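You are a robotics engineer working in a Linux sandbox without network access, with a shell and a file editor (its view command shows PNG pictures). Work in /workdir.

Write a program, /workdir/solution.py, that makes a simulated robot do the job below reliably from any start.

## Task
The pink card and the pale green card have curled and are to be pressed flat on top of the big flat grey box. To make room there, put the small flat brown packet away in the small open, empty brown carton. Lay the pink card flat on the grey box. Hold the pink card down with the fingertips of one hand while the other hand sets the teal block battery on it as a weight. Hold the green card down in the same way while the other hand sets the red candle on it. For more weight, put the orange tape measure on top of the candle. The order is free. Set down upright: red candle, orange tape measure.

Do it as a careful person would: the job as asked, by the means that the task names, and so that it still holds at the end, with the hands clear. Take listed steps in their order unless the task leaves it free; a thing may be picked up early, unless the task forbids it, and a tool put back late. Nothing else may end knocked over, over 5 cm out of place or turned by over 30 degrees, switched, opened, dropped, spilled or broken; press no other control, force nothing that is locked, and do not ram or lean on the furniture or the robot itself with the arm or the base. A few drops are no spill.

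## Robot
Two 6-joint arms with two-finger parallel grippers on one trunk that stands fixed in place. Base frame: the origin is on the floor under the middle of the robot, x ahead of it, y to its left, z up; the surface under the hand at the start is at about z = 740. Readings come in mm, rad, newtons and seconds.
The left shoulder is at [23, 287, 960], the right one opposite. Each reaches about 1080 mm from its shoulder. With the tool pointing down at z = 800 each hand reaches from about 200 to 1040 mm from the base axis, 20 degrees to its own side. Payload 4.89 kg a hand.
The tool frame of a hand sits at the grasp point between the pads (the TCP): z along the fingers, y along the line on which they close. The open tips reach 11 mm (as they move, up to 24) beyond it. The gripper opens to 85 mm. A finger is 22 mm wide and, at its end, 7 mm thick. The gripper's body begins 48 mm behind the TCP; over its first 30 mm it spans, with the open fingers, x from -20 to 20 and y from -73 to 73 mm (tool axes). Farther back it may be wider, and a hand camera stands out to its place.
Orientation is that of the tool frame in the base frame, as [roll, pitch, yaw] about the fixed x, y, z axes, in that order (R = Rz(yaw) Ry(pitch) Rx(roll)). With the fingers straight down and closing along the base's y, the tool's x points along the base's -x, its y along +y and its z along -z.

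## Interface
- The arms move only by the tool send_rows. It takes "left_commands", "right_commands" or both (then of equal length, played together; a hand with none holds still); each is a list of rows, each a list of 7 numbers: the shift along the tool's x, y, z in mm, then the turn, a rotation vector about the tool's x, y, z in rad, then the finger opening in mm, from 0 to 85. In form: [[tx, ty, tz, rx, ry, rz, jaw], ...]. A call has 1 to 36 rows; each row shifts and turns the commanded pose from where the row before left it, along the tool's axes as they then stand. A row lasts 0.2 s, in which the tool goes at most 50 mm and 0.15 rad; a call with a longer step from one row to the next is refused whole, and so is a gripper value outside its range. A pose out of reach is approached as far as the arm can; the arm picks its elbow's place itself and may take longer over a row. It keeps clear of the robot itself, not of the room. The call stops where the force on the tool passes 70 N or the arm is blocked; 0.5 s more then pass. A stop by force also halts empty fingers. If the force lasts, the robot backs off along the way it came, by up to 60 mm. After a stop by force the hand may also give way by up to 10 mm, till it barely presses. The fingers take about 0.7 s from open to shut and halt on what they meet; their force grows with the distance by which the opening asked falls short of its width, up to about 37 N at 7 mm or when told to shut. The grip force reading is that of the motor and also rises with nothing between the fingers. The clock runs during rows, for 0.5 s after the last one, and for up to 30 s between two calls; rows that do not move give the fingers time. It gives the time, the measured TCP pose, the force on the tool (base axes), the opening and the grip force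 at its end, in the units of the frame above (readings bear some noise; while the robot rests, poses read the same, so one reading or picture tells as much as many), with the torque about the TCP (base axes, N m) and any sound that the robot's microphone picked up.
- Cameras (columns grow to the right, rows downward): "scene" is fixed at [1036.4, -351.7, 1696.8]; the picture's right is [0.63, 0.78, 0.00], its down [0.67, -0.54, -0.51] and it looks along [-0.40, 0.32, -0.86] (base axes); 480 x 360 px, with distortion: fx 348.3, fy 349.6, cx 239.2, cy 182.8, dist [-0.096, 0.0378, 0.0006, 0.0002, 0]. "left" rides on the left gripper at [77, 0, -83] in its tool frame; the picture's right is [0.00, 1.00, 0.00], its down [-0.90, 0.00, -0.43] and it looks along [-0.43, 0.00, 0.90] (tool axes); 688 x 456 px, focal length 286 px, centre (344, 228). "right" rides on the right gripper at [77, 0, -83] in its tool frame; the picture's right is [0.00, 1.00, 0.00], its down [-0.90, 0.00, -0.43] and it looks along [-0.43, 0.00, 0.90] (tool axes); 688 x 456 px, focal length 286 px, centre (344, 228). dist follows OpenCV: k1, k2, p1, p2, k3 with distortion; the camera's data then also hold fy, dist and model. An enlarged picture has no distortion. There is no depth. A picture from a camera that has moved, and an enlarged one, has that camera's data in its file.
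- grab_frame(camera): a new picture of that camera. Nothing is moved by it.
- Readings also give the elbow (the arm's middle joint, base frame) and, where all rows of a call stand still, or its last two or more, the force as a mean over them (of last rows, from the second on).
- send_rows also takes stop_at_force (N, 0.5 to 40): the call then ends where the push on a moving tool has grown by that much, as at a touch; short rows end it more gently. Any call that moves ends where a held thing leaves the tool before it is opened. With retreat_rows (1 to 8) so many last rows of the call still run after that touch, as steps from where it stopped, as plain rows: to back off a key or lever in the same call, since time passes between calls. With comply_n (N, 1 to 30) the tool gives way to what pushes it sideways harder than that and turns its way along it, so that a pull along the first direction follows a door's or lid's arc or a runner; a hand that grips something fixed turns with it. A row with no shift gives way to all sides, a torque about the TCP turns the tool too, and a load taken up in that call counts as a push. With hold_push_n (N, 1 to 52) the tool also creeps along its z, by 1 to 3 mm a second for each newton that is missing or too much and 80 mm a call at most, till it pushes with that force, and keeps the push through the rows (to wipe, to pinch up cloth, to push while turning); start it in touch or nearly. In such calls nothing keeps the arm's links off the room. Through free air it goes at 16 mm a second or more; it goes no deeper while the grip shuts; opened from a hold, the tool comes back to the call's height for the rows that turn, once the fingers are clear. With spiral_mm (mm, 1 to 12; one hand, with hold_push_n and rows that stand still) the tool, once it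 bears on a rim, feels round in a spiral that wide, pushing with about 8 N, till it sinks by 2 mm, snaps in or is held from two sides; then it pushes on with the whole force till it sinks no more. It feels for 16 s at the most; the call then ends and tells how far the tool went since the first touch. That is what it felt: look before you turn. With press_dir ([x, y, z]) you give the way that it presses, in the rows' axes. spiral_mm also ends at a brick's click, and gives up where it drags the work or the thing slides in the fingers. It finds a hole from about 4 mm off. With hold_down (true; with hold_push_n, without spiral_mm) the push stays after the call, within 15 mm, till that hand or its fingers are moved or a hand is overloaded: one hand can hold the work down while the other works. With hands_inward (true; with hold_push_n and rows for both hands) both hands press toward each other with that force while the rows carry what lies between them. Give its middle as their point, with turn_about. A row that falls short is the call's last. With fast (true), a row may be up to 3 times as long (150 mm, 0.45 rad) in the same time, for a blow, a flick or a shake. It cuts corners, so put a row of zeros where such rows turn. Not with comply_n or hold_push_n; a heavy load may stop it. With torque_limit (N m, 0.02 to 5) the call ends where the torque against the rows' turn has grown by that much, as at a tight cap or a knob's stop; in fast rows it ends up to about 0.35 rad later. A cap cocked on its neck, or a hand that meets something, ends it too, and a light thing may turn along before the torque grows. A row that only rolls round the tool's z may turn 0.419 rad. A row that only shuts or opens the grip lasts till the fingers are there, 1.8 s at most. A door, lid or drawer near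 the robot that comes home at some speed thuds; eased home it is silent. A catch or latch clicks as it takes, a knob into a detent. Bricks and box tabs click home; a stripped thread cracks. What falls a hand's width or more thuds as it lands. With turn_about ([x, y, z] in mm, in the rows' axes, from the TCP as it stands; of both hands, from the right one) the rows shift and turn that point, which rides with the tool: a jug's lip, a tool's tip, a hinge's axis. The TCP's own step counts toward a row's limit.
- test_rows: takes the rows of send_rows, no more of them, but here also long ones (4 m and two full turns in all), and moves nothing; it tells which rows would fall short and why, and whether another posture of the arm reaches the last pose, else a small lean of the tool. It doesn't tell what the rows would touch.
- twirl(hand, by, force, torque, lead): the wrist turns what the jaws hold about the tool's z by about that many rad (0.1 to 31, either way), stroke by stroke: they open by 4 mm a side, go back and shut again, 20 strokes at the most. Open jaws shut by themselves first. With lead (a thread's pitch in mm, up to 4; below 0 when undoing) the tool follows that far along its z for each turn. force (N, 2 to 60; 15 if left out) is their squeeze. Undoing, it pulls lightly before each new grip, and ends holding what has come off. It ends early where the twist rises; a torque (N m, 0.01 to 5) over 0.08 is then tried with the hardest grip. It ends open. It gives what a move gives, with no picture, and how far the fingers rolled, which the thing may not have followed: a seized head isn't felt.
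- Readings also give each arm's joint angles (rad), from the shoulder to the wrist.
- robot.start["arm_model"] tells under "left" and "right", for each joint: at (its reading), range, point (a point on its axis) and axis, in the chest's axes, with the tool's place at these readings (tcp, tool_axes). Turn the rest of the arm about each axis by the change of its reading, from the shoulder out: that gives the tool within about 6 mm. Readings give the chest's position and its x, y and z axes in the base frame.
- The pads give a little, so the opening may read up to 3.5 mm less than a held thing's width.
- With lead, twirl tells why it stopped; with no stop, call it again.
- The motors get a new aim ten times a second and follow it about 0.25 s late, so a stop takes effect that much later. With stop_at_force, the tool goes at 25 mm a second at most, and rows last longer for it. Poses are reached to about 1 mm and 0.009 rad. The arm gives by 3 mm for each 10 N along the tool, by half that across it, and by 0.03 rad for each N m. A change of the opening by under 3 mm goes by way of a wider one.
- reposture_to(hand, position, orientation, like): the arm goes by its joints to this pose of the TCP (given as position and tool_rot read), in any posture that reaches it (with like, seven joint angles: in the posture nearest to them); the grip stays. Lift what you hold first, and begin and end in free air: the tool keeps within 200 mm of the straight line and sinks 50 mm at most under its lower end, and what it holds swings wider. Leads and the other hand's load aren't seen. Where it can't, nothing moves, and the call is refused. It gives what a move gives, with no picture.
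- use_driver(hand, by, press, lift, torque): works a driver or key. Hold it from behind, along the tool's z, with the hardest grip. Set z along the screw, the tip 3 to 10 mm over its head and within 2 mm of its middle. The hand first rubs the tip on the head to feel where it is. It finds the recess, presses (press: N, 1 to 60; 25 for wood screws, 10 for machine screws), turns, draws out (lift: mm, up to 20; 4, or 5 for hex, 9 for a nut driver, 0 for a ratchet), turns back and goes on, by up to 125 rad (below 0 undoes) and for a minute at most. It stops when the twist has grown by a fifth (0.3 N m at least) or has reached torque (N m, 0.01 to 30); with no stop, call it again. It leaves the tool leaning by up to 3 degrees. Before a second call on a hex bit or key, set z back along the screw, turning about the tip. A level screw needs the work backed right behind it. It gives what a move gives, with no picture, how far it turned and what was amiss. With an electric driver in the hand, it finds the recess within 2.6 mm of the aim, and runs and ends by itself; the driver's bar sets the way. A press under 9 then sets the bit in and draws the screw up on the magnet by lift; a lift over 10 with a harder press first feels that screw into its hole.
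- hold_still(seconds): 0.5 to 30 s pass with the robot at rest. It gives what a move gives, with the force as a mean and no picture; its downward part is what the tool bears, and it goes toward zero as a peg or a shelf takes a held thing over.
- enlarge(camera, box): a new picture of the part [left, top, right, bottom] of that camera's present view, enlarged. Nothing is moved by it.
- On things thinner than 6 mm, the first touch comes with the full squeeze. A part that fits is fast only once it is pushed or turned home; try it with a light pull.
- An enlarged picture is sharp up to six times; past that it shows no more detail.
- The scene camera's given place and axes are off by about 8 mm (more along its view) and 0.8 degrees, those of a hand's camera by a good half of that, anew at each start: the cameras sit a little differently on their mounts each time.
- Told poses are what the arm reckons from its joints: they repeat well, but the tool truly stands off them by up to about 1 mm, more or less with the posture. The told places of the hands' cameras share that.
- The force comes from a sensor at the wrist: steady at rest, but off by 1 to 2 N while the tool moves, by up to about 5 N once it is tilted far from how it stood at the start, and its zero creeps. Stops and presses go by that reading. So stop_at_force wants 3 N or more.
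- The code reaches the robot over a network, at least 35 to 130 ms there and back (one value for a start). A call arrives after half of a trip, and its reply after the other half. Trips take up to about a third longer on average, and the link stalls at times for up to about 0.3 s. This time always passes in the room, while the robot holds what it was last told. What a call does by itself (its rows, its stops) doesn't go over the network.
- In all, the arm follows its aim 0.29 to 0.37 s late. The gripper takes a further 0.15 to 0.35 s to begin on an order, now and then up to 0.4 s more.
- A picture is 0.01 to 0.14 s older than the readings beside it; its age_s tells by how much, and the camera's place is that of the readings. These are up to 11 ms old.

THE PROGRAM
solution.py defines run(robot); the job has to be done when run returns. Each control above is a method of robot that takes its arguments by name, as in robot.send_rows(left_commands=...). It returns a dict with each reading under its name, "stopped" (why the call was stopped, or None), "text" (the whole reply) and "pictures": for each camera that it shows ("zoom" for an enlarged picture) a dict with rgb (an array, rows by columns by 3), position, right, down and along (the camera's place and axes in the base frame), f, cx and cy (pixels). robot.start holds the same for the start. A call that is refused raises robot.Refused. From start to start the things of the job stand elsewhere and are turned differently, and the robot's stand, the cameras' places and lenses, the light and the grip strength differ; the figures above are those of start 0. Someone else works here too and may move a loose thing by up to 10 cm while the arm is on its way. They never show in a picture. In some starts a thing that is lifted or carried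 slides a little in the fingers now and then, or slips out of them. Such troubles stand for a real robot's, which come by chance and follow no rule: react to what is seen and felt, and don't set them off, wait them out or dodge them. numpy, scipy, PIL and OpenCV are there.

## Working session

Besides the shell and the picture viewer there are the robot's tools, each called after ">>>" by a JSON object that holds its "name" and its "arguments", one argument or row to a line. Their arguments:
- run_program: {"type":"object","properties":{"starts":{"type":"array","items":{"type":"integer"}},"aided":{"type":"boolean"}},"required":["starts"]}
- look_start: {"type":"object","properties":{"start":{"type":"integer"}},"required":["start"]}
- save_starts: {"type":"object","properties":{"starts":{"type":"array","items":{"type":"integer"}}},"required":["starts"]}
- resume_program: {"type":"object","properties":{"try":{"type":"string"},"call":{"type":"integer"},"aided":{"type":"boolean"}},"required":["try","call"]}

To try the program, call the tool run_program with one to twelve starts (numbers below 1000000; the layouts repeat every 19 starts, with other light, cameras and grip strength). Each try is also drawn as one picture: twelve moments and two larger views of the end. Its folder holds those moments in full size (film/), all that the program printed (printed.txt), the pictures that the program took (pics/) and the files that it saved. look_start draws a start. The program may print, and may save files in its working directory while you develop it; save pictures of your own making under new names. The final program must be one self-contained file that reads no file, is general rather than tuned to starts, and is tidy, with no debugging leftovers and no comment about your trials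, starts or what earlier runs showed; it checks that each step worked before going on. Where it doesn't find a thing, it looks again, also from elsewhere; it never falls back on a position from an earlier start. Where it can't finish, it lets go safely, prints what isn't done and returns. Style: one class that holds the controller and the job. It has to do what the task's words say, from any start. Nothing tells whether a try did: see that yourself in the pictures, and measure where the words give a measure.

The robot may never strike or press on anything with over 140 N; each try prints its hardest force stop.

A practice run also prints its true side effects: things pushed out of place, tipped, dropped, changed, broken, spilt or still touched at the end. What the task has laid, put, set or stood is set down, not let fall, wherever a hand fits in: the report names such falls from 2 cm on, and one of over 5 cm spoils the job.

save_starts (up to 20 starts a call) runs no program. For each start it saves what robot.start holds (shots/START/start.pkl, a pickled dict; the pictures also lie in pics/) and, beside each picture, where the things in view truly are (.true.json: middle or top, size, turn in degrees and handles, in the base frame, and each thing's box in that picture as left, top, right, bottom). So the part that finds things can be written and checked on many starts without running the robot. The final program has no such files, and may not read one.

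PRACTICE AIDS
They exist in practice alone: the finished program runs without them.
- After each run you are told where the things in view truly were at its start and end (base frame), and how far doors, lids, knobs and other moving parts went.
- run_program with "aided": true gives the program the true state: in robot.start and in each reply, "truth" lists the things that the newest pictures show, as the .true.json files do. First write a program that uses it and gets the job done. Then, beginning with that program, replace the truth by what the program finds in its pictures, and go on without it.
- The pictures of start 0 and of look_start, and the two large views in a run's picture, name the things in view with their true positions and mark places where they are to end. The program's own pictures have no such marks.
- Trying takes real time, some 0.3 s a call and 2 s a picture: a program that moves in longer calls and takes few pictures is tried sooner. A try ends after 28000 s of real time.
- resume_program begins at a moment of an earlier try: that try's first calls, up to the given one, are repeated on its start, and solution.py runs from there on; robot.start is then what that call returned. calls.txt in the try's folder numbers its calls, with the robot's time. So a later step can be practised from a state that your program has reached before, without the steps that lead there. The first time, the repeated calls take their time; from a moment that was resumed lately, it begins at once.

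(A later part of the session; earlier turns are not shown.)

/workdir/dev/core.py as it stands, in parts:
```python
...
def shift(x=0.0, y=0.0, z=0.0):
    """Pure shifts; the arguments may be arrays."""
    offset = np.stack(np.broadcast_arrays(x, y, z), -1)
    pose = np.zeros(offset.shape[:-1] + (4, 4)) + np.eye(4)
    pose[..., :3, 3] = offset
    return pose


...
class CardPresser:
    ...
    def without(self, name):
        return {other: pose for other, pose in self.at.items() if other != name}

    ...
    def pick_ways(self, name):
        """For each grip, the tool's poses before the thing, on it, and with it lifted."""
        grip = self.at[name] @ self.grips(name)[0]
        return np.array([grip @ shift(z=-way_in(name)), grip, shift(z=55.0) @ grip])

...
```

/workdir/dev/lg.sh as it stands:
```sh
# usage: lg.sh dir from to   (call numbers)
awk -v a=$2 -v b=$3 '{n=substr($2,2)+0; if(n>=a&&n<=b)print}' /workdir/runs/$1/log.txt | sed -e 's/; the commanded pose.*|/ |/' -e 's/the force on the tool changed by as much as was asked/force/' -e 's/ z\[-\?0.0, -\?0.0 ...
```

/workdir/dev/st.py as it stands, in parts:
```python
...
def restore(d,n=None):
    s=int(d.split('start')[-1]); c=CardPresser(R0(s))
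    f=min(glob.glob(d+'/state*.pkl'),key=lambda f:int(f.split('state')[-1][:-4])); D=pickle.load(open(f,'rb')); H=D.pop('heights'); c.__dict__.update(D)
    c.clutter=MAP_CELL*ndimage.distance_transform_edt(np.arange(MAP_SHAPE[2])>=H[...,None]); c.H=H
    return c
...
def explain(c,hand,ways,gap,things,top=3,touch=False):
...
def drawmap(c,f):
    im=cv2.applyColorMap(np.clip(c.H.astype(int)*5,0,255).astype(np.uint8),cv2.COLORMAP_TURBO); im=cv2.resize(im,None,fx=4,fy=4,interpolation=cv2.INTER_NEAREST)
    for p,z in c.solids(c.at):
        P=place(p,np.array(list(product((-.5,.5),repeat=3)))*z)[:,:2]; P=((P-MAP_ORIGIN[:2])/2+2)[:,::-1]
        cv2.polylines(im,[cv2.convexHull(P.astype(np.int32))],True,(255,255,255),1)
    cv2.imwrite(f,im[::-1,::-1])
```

View /tmp/b70.png

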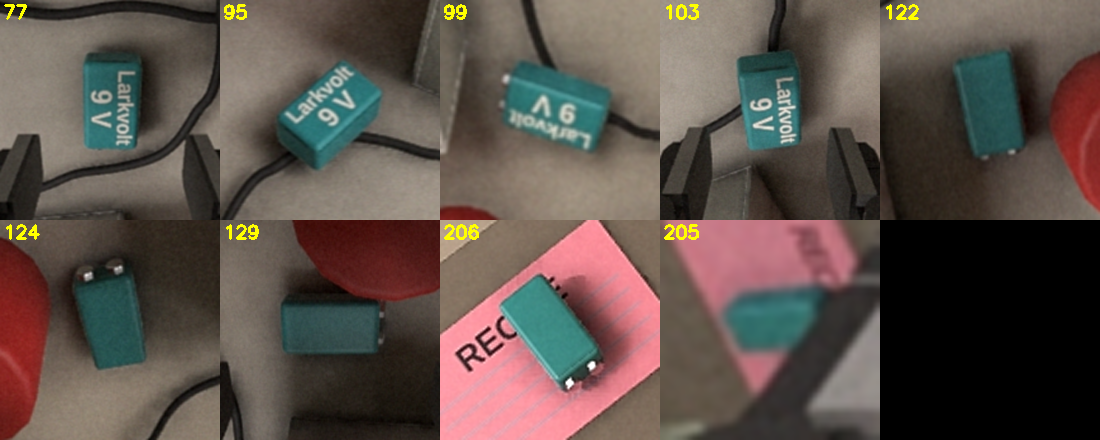

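```bash
cd /workdir/dev; grep -n '!!' ../runs/011_start65/log.txt | head -2 | cut -c1-120; bash lg.sh 011_start65 96 118 150 | head -24; cat > r65.py <<'E'
from st import *
c=restore('../runs/011_start65'); del c.at['packet']
c.at['candle']=shift(808,880,775)
c.daring=2.2
explain(c,'left',c.pick_ways('candle'),80.,c.without('candle'),top=4)
drawmap(c,'/tmp/m65.png'); im=cv2.imread('/tmp/m65.png')[100:480,0:420]
f=cv2.imread(sorted(glob.glob('../runs/011_start65/film/*'))[-1])
cv2.imwrite('/tmp/m65.png',np.hstack([im,f[:380]]))
E
python3 r65.py
```

```text
77: 208.7 #103      !! make_way RuntimeError('the right arm did not arrive: it fell short') 
96: 225.7 #118    !! take RuntimeError('there is no clear way to do the next step') 
#97 stop: stopped in row 9 (left hand): force | []
#97 =touch_down 3.79 left <[646.6, 390.9, 859.9] y-149 z[-0.61, -0.36, -0.71]> gap 26.0
#98 =set_jaw 51.00 left <[646.5, 390.8, 860.1] y-149 z[-0.61, -0.36, -0.71]> gap 50.8
#102 =track battery True <[635.5, 386.6, 840.3] y32> [0.40]
#102 =track pink card True <[638.4, 369.7, 831] y-74> [0.30]
#102 work_on candle . 0
#102 weight_card candle
#102 take candle .
#102 make_way right A
#103 !! make_way RuntimeError('the right arm did not arrive: it fell short') 
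#103 work_on candle . 1
#103 find candle
#104 =travel left <[753.2, 674.2, 843.7] y90 z[-0, 0.71, -0.71]> gap 85.0 q[-0.31 0.8 1.53 2.62 2.31 -1.99]
#105 =track candle True <[753.4, 810.2, 775] y0> [0.40]
#106 =travel left <[752.9, 666.8, 963.8] y90 z[0.01, 0.43, -0.9]> gap 85.0 q[-0.4 0.58 1.38 2.15 1.97 -2.01]
#107 =track candle True <[753.3, 810.7, 775] y0> [0.79]
#108 =travel left <[753.5, 761.6, 1155.7] y90 z[-0, -0, -1]> gap 85.0 q[-0.63 0.76 0.47 1.23 1.57 -2.2 ]
#109 =track candle True <[753.2, 810.9, 775] y0> [1.19]
#109 weight_card candle
#109 take candle .
#110 =travel left <[753.7, 743.7, 831.4] y90 z[0, 0.79, -0.61]> gap 79.2 q[-0.38 0.91 1.48 2.84 2.4 -2.15]
#112 =track candle True <[791.8, 858.3, 775] y0> [0.40]
#115 =track candle True <[808.1, 879.1, 775] y0> [0.40]
#118 =track candle True <[808.2, 879, 775] y0> [0.40]
left 1 1433 t52 y100 cu step 1 q[-0.49  1.18  0.96  2.53  2.43 -2.06] slack 0.07 risk 145.75 clutter#-5 -21@[692. 771. 911.  46.] known#-2 86@[746. 634. 904.  46.]
left 1 557 t52 y100    step 1 q[-0.49  1.18  0.96  2.53  2.43  1.08] slack 0.07 risk 145.75 clutter#-5 -21@[692. 771. 911.  46.] known#7 30@[831. 752. 793.  23.]
left 1 1432 t52 y100 cu step 1 q[-0.49  1.19  0.96  2.54  2.43 -2.06] slack 0.07 risk 145.76 clutter#-5 -21@[692. 771. 903.  46.] known#-2 82@[746. 634. 896.  46.]
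left 1 556 t52 y100    step 1 q[-0.49  1.19  0.96  2.54  2.43  1.08] slack 0.07 risk 145.76 clutter#-5 -21@[692. 771. 903.  46.] known#7 22@[831. 752. 785.  23.]
left -1 1328 t60 y80 cu step 1 q[-0.51  1.39  0.29 -0.63 -2.3   0.55] slack 0.20 risk 2444.46 clutter#-7 -33@[ 670.  757. 1007.   51.] known#3 76@[789. 772. 860.  44.]
left -1 458 t60 y80    step 1 q[-0.51  1.39  0.29 -0.63 -2.3  -2.6 ] slack 0.20 risk 2444.46 clutter#-7 -33@[ 670.  757. 1007.   51.] known#7 13@[786. 754. 776.  23.]
left -1 456 t60 y80    step 2 q[-0.51  1.37  0.24 -0.7  -2.3  -2.6 ] slack 0.20 risk 2547.52 clutter#-7 -33@[ 669.  756. 1037.   51.] known#7 50@[786. 754. 813.  23.]
left -1 1326 t60 y80 cu step 2 q[-0.51  1.37  0.24 -0.7  -2.3   0.55] slack 0.20 risk 2547.52 clutter#-7 -33@[ 669.  756. 1037.   51.] known#3 113@[789. 772. 897.  44.]
```

```bash
cd /workdir; wc -l dev/core.py; sed -n 1,420p dev/core.py
```

```text
1574 dev/core.py
"""Presses two cards flat on the grey box under weights, after clearing the box.

Lengths are in mm, angles in rad, poses are 4 x 4 matrices in the base frame.
"""
from functools import cache, partial
from itertools import islice, product
from operator import itemgetter

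import cv2
import numpy as np
from scipy import ndimage
from scipy.optimize import least_squares
from scipy.spatial import cKDTree
from scipy.spatial.transform import Rotation

inv, norm, deg = np.linalg.inv, np.linalg.norm, np.radians
COST = itemgetter(0)

# The robot: link lengths, the stand, and the balls (x, y, z, radius) that enclose each link.
SIDE = {"left": 1, "right": -1}
OTHER = {"left": "right", "right": "left"}
SHOULDER = np.array([60.0, 420.0, 960.0])
UPPER_ARM, FOREARM, WRIST_OFFSET, WRIST, HAND = 425.0, 392.0, 134.0, 100.0, 242.0
STAND = [((40, 0, 760), (240, 1100, 76)), ((10, 0, 1300), (50, 50, 1100))]
SHOULDER_BALLS = [(0, 0, -110, 68), (0, 0, -50, 62), (0, 0, 5, 64), (0, -70, 0, 62), (0, -150, 0, 64)]
UPPER_BALLS = [(0, -138, z, 50) for z in range(70, 400, 71)] + [(0, -150, 425, 64), (0, -70, 425, 60)]
FORE_BALLS = ([(0, -7, 0, 60)] + [(0, -7, z, 56 - z / 56) for z in range(56, 350, 56)]
              + [(0, 12, 392, 46), (0, -30, 392, 45), (0, -80, 392, 43)])
WRIST_BALLS = [(-18, 0, 0, 46), (45, 0, 0, 44)]
HAND_BALLS = [(0, 0, -260, 46), (0, 0, -212, 44), (0, 0, -165, 44), (0, 0, -120, 44),
              (0, 18, -76, 24), (0, -18, -76, 24), (52, 0, -108, 14), (82, 0, -94, 23)]
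SHOULDER_END, UPPER_END, FORE_END, ARM, FINGERS = np.cumsum(
    [len(part) for part in (SHOULDER_BALLS, UPPER_BALLS, FORE_BALLS, WRIST_BALLS, HAND_BALLS)])
PADS = 12
TIGHTEST_ELBOW, TIGHTEST_WRIST = 2.77, 2.5
FINGER_HALF_WIDTH = 11.0
CAMERA = np.array([77.0, 0.0, -83.0])
DOWN = np.diag([-1.0, 1.0, -1.0, 1.0])

# The things: size (long, across, high), corner radius, and ranges of hue, saturation and brightness.
TABLE = 740.0
BOX, CARTON, WALL = np.array([300.0, 260.0, 90.0]), np.array([200.0, 110.0, 100.0]), 4.0
BOX_TOP, CARTON_RIM = TABLE + BOX[2], TABLE + CARTON[2]
THINGS = {
    "packet": dict(size=(105, 60, 18), round=0, colour=((20, 40), (0.22, 0.60), (0.55, 9))),
    "pink card": dict(size=(127, 76, 2), round=0, colour=((-110, -12), (0.16, 0.60), (0.50, 9))),
    "green card": dict(size=(127, 76, 1), round=0, colour=((110, 200), (0.06, 0.24), (0.50, 9))),
    "battery": dict(size=(45, 26, 17), round=2, colour=((168, 212), (0.22, 1), (0.25, 9))),
    "candle": dict(size=(60, 60, 70), round=2, colour=((-20, 12), (0.42, 1), (0.15, 9))),
    "tape measure": dict(size=(60, 35, 68), round=11, colour=((18, 42), (0.60, 1), (0.38, 9))),
}
CARDBOARD, CARTON_INSIDE = ((5, 44), (0.38, 1), (0.02, 9)), ((12, 44), (0.50, 1), (0.06, 0.55))
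BASES = {"battery": "pink card", "candle": "green card", "tape measure": "candle"}
RIM_POINTS = 48
TRIES = 6
DARING = (1.0, 1.3, 1.7, 2.2)

# Where a hand looks from to map the table: x, y to its own side, z, forward tilt and turn in degrees.
SURVEY = [(450, 220, 1290, -15, 0), (360, 290, 1320, -10, -20), (460, 370, 1290, -15, 15),
          (380, 460, 1320, -5, -10), (480, 550, 1300, -5, 10), (590, 540, 1320, 15, 0),
          (710, 470, 1300, 25, -20), (620, 380, 1320, 20, 10), (740, 290, 1300, 25, -10),
          (620, 210, 1300, 10, -25)]
MAP_ORIGIN, MAP_SHAPE, MAP_CELL = np.array([200.0, -1200.0, 740.0]), (144, 300, 70), 8.0


def shift(x=0.0, y=0.0, z=0.0):
    """Pure shifts; the arguments may be arrays."""
    offset = np.stack(np.broadcast_arrays(x, y, z), -1)
    pose = np.zeros(offset.shape[:-1] + (4, 4)) + np.eye(4)
    pose[..., :3, 3] = offset
    return pose


def turn(axis, angle):
    """Pure turns about axis 0, 1 or 2; the angle may be an array."""
    pose = np.zeros(np.shape(angle) + (4, 4)) + np.eye(4)
    i, j = (axis + 1) % 3, (axis + 2) % 3
    pose[..., i, i] = pose[..., j, j] = np.cos(angle)
    pose[..., j, i], pose[..., i, j] = np.sin(angle), -np.sin(angle)
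    return pose


def screw(six):
    """The pose given by a shift and a rotation vector."""
    pose = shift(*six[:3])
    pose[:3, :3] = Rotation.from_rotvec(six[3:]).as_matrix()
    return pose


def pointing(yaw, tilt):
    """Tool axes with a level closing line and the fingers tilted from straight down toward yaw."""
    return turn(2, yaw) @ turn(1, -np.asarray(tilt)) @ DOWN


def place(pose, points):
    """Points given in the frame of a pose (or of many poses), in the base frame."""
    return np.asarray(points) @ np.swapaxes(pose[..., :3, :3], -1, -2) + pose[..., None, :3, 3]


def combinations(*values):
    """Every combination of the values, as one flat array for each argument."""
    return [a.ravel() for a in np.meshgrid(*values, indexing="ij")]


def box_distance(points, pose, size):
    """Signed distance from points to a box."""
    beyond = np.abs((points - pose[:3, 3]) @ pose[:3, :3]) - np.asarray(size) / 2
    return norm(np.maximum(beyond, 0), axis=-1) + np.minimum(beyond.max(-1), 0)


def ball_distance(balls, others):
    """For each ball, the gap to the nearest of the others."""
    a, b = balls[..., :3], np.swapaxes(others, -1, -2)
    squared = (a * a).sum(-1, keepdims=True) - 2 * a @ b[..., :3, :] + (b[..., :3, :] ** 2).sum(-2, keepdims=True)
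    return (np.sqrt(np.maximum(squared, 0)) - b[..., 3:, :]).min(-1) - balls[..., 3]


def screened(eye, points, solids):
    """Which points are hidden from an eye by one of the boxes."""
    poses, sizes = (np.array(part, float) for part in zip(*solids))
    start = place(inv(poses), [eye])
    way, half = place(inv(poses), points) - start + 1e-9, sizes[:, None] / 2 + 2
    faces = np.array([-half - start, half - start]) / way
    enter, leave = faces.min(0).max(-1), faces.max(0).min(-1)
    return ((enter < leave) & (leave > 0) & (enter < 1 - 10 / norm(way, axis=-1))).any(0)


def bulky(balls):
    """An arm's balls with the wide berth that the robot gives its elbow."""
    balls = balls.copy()
    balls[..., UPPER_END - 2:UPPER_END + 1, 3] += 25
    return balls


def fingertip(gap):
    """How far the fingertips reach beyond the TCP at an opening."""
    return np.sqrt(57.15 ** 2 - (gap / 2 - 4.9) ** 2) - 32.6


def way_in(name):
    """How far the tool goes along the fingers as it comes to a thing or leaves it."""
    return 39 + 0.55 * THINGS[name]["size"][2]


@cache
def corners(name):
    """Points whose convex hull is the thing, in its own frame."""
    half, radius = np.array(THINGS[name]["size"]) / 2, THINGS[name]["round"]
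    if name == "candle":
        angle, z = combinations(np.arange(24) * np.pi / 12, [1 - half[2], half[2] - 1])
        return np.stack([half[0] * np.cos(angle), half[0] * np.sin(angle), z], -1)
    signs = np.array(list(product((-1, 1), repeat=3)))
    if not radius:
        return signs * half
    outward = np.array(list(product((0, 1), repeat=3))[1:])
    return (signs[:, None] * (half - radius + radius * outward / norm(outward, axis=1)[:, None])).reshape(-1, 3)


def stance(name, pose):
    """For a thing that rests on any of its sides: level axes in its own frame, and its size along them."""
    up = np.abs(pose[2, :3]).argmax()
    level = np.eye(4)[:, [(up + 1) % 3, (up + 2) % 3, up, 3]] @ np.diag([1, *[np.sign(pose[2, up])] * 2, 1])
    return level, np.abs(THINGS[name]["size"] @ level[:3, :3])


class CardPresser:
    """Controls both arms and does the job. A step that goes wrong raises RuntimeError."""

    def __init__(self, robot):
        self.robot = robot
        self.reading = dict(robot.start)
        self.limits = {hand: np.delete(robot.start["arm_model"][hand]["range"], 2, axis=0) for hand in SIDE}
        for limits in self.limits.values():
            limits[2, 1], limits[4] = TIGHTEST_ELBOW, (-TIGHTEST_WRIST, TIGHTEST_WRIST)
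        self.snags = {hand: [] for hand in SIDE}
        self.jaw = {hand: 85.0 for hand in SIDE}
        self.held = {hand: None for hand in SIDE}
        self.mount = {hand: np.eye(4) for hand in SIDE}
        self.white = {}
        self.at = {}
        self.origin = {}
        self.box = self.carton = self.clutter = None
        self.walls = []
        self.centre = np.array([450.0, 0.0])
        self.front = 300.0
        self.rounds = 0
        self.daring = 1.0
        self.done = set()

    # ---------------------------------------------------------------- the arms' geometry

    def tool(self, hand):
        pose = shift(*self.reading[hand + "_position"])
        pose[:3, :3] = Rotation.from_euler("xyz", self.reading[hand + "_tool_rot"]).as_matrix()
        return pose

    def joints(self, hand):
        return np.delete(self.reading[hand + "_joint angles"], 2)

    def gap(self, hand):
        return float(np.clip(self.reading[hand + "_finger_gap"], 0, 85))

    @staticmethod
    def links(hand, q):
        """Poses of the shoulder, upper arm, forearm, wrist and tool."""
        side, q = SIDE[hand], np.moveaxis(q, -1, 0)
        shoulder = shift(*SHOULDER * (1, side, 1)) @ turn(2, -side * q[0])
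        upper = shoulder @ turn(1, q[1])
        fore = upper @ shift(z=UPPER_ARM) @ turn(1, q[2])
        wrist = fore @ shift(0, -side * WRIST_OFFSET, FOREARM) @ turn(1, -q[3])
        flange = wrist @ shift(WRIST) @ turn(0, side * (q[4] - np.pi / 2)) @ turn(2, side * q[5])
        return shoulder, upper, fore, wrist, flange @ DOWN @ shift(z=HAND)

    @staticmethod
    def solve(hand, pose, flip=1):
        """Joint angles for tool poses, with the wrist bent one way (flip 1) or the other (-1); NaN out of reach."""
        side = SIDE[hand]
        x, y, z = np.moveaxis(pose[..., :3, 3] - HAND * pose[..., :3, 2] - SHOULDER * (1, side, 1), -1, 0)
        with np.errstate(invalid="ignore"):
            heading = np.arctan2(y, x) + side * np.arcsin(WRIST_OFFSET / np.hypot(x, y))
            m = turn(2, -heading) @ pose @ DOWN
            pitch = np.arctan2(flip * m[..., 0, 2], flip * m[..., 2, 2])
            out = np.sqrt(x * x + y * y - WRIST_OFFSET ** 2) - WRIST * np.cos(pitch)
            up = z + WRIST * np.sin(pitch)
            elbow = np.arccos((out ** 2 + up ** 2 - UPPER_ARM ** 2 - FOREARM ** 2) / (2 * UPPER_ARM * FOREARM))
            lift = np.arctan2(out, up) - np.arctan2(FOREARM * np.sin(elbow), UPPER_ARM + FOREARM * np.cos(elbow))
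            return np.stack([-side * heading, lift, elbow, (lift + elbow - pitch + 1.3) % (2 * np.pi) - 1.3,
                             flip * np.arccos(side * m[..., 1, 2]),
                             side * np.arctan2(flip * m[..., 1, 0], flip * m[..., 1, 1])], -1)

    @staticmethod
    def finger_balls(gap):
        """Balls round the finger linkages and, last, the pads, in the tool frame."""
        half, tip = gap / 2, fingertip(gap)
        swing = 0.718 - np.arcsin((half - 4.9) / 57.15)
        knuckle = np.array([0, 30.6 + 31.7 * np.cos(swing - 0.12), -84 + 31.7 * np.sin(swing - 0.12), 10])
        joint = np.array([0, half + 26, tip - 50, 11])
        links = [knuckle, (2 * knuckle + joint) / 3, (knuckle + 2 * joint) / 3, joint]
        links += [(x, half + 8, tip - 46, 10) for x in (-10, 10)]
        links += [(x, half / 2 + 10, tip / 2 - 62, 10) for x in (-10, 10)]
        pads = [(x * (11 - r), half + r, tip - back, r) for x in (-1, 1) for back, r in ((4, 4), (16, 7), (30, 7))]
        return np.vstack([np.array(part) * (1, side, 1, 1) for part in (links, pads) for side in (-1, 1)])

    def balls(self, hand, q=None, gap=None):
        """Balls that enclose an arm, for one posture or many; by default as it stands."""
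        frames = self.links(hand, self.joints(hand) if q is None else q)
        gripper = np.vstack([HAND_BALLS, self.finger_balls(self.gap(hand) if gap is None else gap)])
        parts = [np.array(part) * (1, SIDE[hand], 1, 1)
                 for part in (SHOULDER_BALLS, UPPER_BALLS, FORE_BALLS, WRIST_BALLS, gripper)]
        centres = np.concatenate([place(frame, part[:, :3]) for frame, part in zip(frames, parts)], -2)
        radii = np.broadcast_to(np.vstack(parts)[:, 3:], centres.shape[:-1] + (1,))
        return np.concatenate([centres, radii], -1)

    def loads(self):
        """Poses of the things in the hands."""
        return {load[0]: self.tool(hand) @ inv(load[1]) for hand, load in self.held.items() if load}

    def load_balls(self, hand, q=None):
        """Balls on the outline of what the hand holds."""
        name, grasp = self.held[hand]
        points = np.array(list(product((-0.47, 0, 0.47), repeat=3))) * THINGS[name]["size"]
        centres = place(self.links(hand, self.joints(hand) if q is None else q)[-1] @ inv(grasp), points)
        return np.concatenate([centres, np.full(centres.shape[:-1] + (1,), 4.0)], -1)

    def body(self, hand):
        """Balls round an arm as it stands, with its load."""
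        return np.vstack([bulky(self.balls(hand))] + ([self.load_balls(hand)] if self.held[hand] else []))

    # ---------------------------------------------------------------- clearance

    def solids(self, things):
        """Poses and sizes of all that has a known shape."""
        box = [] if self.box is None else [(self.box @ shift(z=-BOX[2] / 2), BOX)]
        return (box + [(shift(*middle), size) for middle, size in STAND]
                + [(self.carton @ pose, size) for pose, size in self.walls]
                + [(pose, THINGS[name]["size"]) for name, pose in things.items()])

    def without(self, name):
        return {other: pose for other, pose in self.at.items() if other != name}

    def room(self, balls, things=None):
        """Gaps from balls to the mapped clutter, and to the surfaces whose shape is known.

        Tall clutter counts as taller still, since thin parts on its top escape the map.
        """
        points, radii = balls[..., :3], balls[..., 3]
        cells = np.moveaxis((points - MAP_ORIGIN) / MAP_CELL, -1, 0)
        cells[2] -= np.interp(points[..., 2] - TABLE, (220, 300), (0, 40 / self.daring ** 2)) / MAP_CELL
        clutter = ndimage.map_coordinates(self.clutter, cells, order=1, mode="nearest")
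        known = points[..., 2] - TABLE
        for pose, size in self.solids(self.at if things is None else things):
            near = (np.abs(points - pose[:3, 3]) < np.abs(pose[:3, :3]) @ size / 2 + 110).all(-1)
            known[near] = np.minimum(known[near], box_distance(points[near], pose, size))
        return clutter - radii, known - radii

    def self_room(self, hand, q):
        """How much farther than the robot demands the wrist and the open hand stay from their own arm."""
        balls = self.balls(hand, q, 85.0)
        outer = balls[:, FORE_END - 3:]
        return np.min([ball_distance(outer, balls[:, :SHOULDER_END]).min(1) - 38,
                       ball_distance(outer, balls[:, SHOULDER_END:UPPER_END]).min(1) - 30,
                       ball_distance(balls[:, ARM + 2:FINGERS], balls[:, UPPER_END:FORE_END - 3]).min(1) - 18], 0)

    def risk(self, hand, q, gap, things=None, others=None, touch=False, spare=0.0, loaded=False):
        """How near each posture comes to anything: near 0 is roomy, 1 is tight.

        With touch the pads are meant to meet something; spare widens the margins.
        """
        balls, terms = self.balls(hand, q, gap)[:, :-PADS if touch else None], [-self.self_room(hand, q)[:, None] / 3]
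        if loaded:
            load = self.load_balls(hand, q)
            terms.append((20 - ball_distance(load, balls[:, :FORE_END]).min(1, keepdims=True)) / 8)
            balls = np.hstack([balls, load])
        if others is not None:
            terms.append((18 + spare / 2 - ball_distance(bulky(balls), others).min(1, keepdims=True)) / 10)
        moving = balls[:, SHOULDER_END + 2:]
        size = np.clip(moving[0, :, 3], 4, 45)
        clutter, known = self.room(moving, things)
        terms += [(size / 8 + spare - clutter) / (6 + size / 3) + np.maximum(-3 - clutter, 0) / 5,
                  (np.minimum(0.75 * size - 4.5, 10) + spare - known) / (0.6 + size / 4)]
        return np.exp(np.minimum(3 * np.hstack(terms), 60)).sum(1) ** (1 / 3)

    def wariness(self, hand, q):
        """A cost for postures like those in which the arm has been stopped."""
        return sum((8 * np.exp(-np.abs(q - snag).sum(-1) / 0.5) for snag in self.snags[hand]), np.zeros(q.shape[:-1]))

    def rate(self, hand, poses, gap, penalty=0.0, after=None, **how):
        """Rates runs of tool poses (step, option) that follow on a posture, each with the wrist bent both ways.

        Returns the usable ones, best first, as (cost, option, joint angles of each step).
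        """
        penalty = np.broadcast_to(penalty, poses.shape[1])
        options = np.flatnonzero(penalty < np.inf)
        q = np.concatenate([self.solve(hand, poses[:, options], flip) for flip in (1, -1)], 1)
        options = np.tile(options, 2)
        low, high = self.limits[hand].T
        slack = np.minimum(q - low, high - q)
        slack[..., 2] = np.minimum(slack[..., 2], q[..., 2] - 0.2)
        slack[..., 4] = np.minimum(slack[..., 4], np.abs(q[..., 4]) - 0.25)
        slack = slack.min((0, 2))
        usable = np.flatnonzero((slack > 0.05) & (np.ptp(q, axis=0).max(-1) < 1.2))
        after = self.joints(hand) if after is None else after
        cost = (penalty[options] + 0.6 * np.exp(-slack / 0.15) + 0.04 * np.abs(q[0] - after).sum(-1)
                + 0.3 * (q[0, :, 4] < 0) + 0.4 * (q[0, :, 4] * after[4] < 0) + np.maximum(q[0, :, 0] - 0.5, 0))
        worst = np.zeros(len(cost))
        for step in q[::-1]:
            if len(usable):
                worst[usable] = np.maximum(worst[usable], self.risk(hand, step[usable], gap, **how))
                usable = usable[worst[usable] < 1.5 * self.daring]
        cost += 2 * worst * (1 + worst) + self.wariness(hand, q).max(0)
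        return [(cost[i], options[i], q[:, i]) for i in usable[np.argsort(cost[usable])]]

    # ---------------------------------------------------------------- moving

    def rows(self, hand, poses):
        steps = inv(np.concatenate([self.tool(hand)[None], poses[:-1]])) @ poses
        return np.c_[steps[:, :3, 3], Rotation.from_matrix(steps[:, :3, :3]).as_rotvec(),
                     np.full(len(steps), self.jaw[hand])]

    def send(self, paths, **options):
        """Moves the hands through the poses given for each; returns why it was stopped, or None."""
        for first in range(0, len(next(iter(paths.values()))), 35):
            part = {hand: poses[max(first - 1, 0):first + 35] for hand, poses in paths.items()}
            lengths = {hand: norm(poses[-1, :3, 3] - self.tool(hand)[:3, 3]) for hand, poses in part.items()}
            reply = self.robot.send_rows(**{hand + "_commands": self.rows(hand, poses).tolist()
                                            for hand, poses in part.items()}, **options)
            self.reading.update(reply)
            for hand in SIDE:
                self.check_load(hand, part.get(hand, self.tool(hand)[None]))
            if reply["stopped"]:
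                return reply["stopped"]
            for hand, poses in part.items():
                if norm(poses[-1, :3, 3] - self.tool(hand)[:3, 3]) > 6 + 0.02 * lengths[hand]:
                    self.snag(hand, "it fell short")
        return None

    def snag(self, hand, reason):
        """Notes the posture in which an arm did not get on, and gives the step up."""
        self.snags[hand].append(self.joints(hand))
        raise RuntimeError(f"the {hand} arm did not arrive: {reason}")

    def gripping(self, hand):
        return self.gap(hand) > self.jaw[hand] + 1.2

    def check_load(self, hand, path):
        """Notices a thing that has left the fingers, and takes it to lie under where they were a second before."""
        if self.held[hand] and not self.gripping(hand):
            (name, grasp), reached = self.held[hand], norm(path - self.tool(hand), axis=(1, 2)).argmin()
            spot = (path[max(reached - 6, 0)] @ inv(grasp))[:3, 3]
            level = BOX_TOP if self.on_box(spot) else TABLE
            self.at[name], self.held[hand] = shift(*spot[:2], level + THINGS[name]["size"][2] / 2), None
            raise RuntimeError(f"the {name} slipped out of the fingers")

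    def line(self, hand, goal, step=25.0, **options):
        """Moves the tool straight to a pose; returns why it was stopped, or None."""
        start = self.tool(hand)
        way = goal[:3, 3] - start[:3, 3]
        spin = Rotation.from_matrix(start[:3, :3].T @ goal[:3, :3]).as_rotvec()
        count = int(max(norm(way) / step, norm(spin) / 0.08)) + 1
        poses = [shift(*way * k) @ start @ screw(np.r_[0, 0, 0, spin * k]) for k in np.arange(1, count + 1) / count]
        return self.send({hand: np.array(poses)}, **options)

    def reach(self, hand, goal, step=25.0):
        """A straight move that has to arrive."""
        stopped = self.line(hand, goal, step)
        if stopped:
            self.snag(hand, stopped)

    def set_jaw(self, hand, opening):
        self.jaw[hand] = float(np.clip(opening, 0, 85))
        return self.send({hand: self.tool(hand)[None]})

    def sample(self, hand, route, step):
        """Postures along straight stretches in joint space, no more than a row apart."""
        dense = np.vstack([np.linspace(a, b, 80) for a, b in zip(route, route[1:])])
        poses = self.links(hand, dense)[-1]
        moves = inv(poses[:-1]) @ poses[1:]
        effort = np.max([norm(moves[:, :3, 3], axis=1) / step,
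                         Rotation.from_matrix(moves[:, :3, :3]).magnitude() / (0.003 * step),
                         np.abs(np.diff(dense, axis=0)).max(1) / (0.004 * step)], 0)
```

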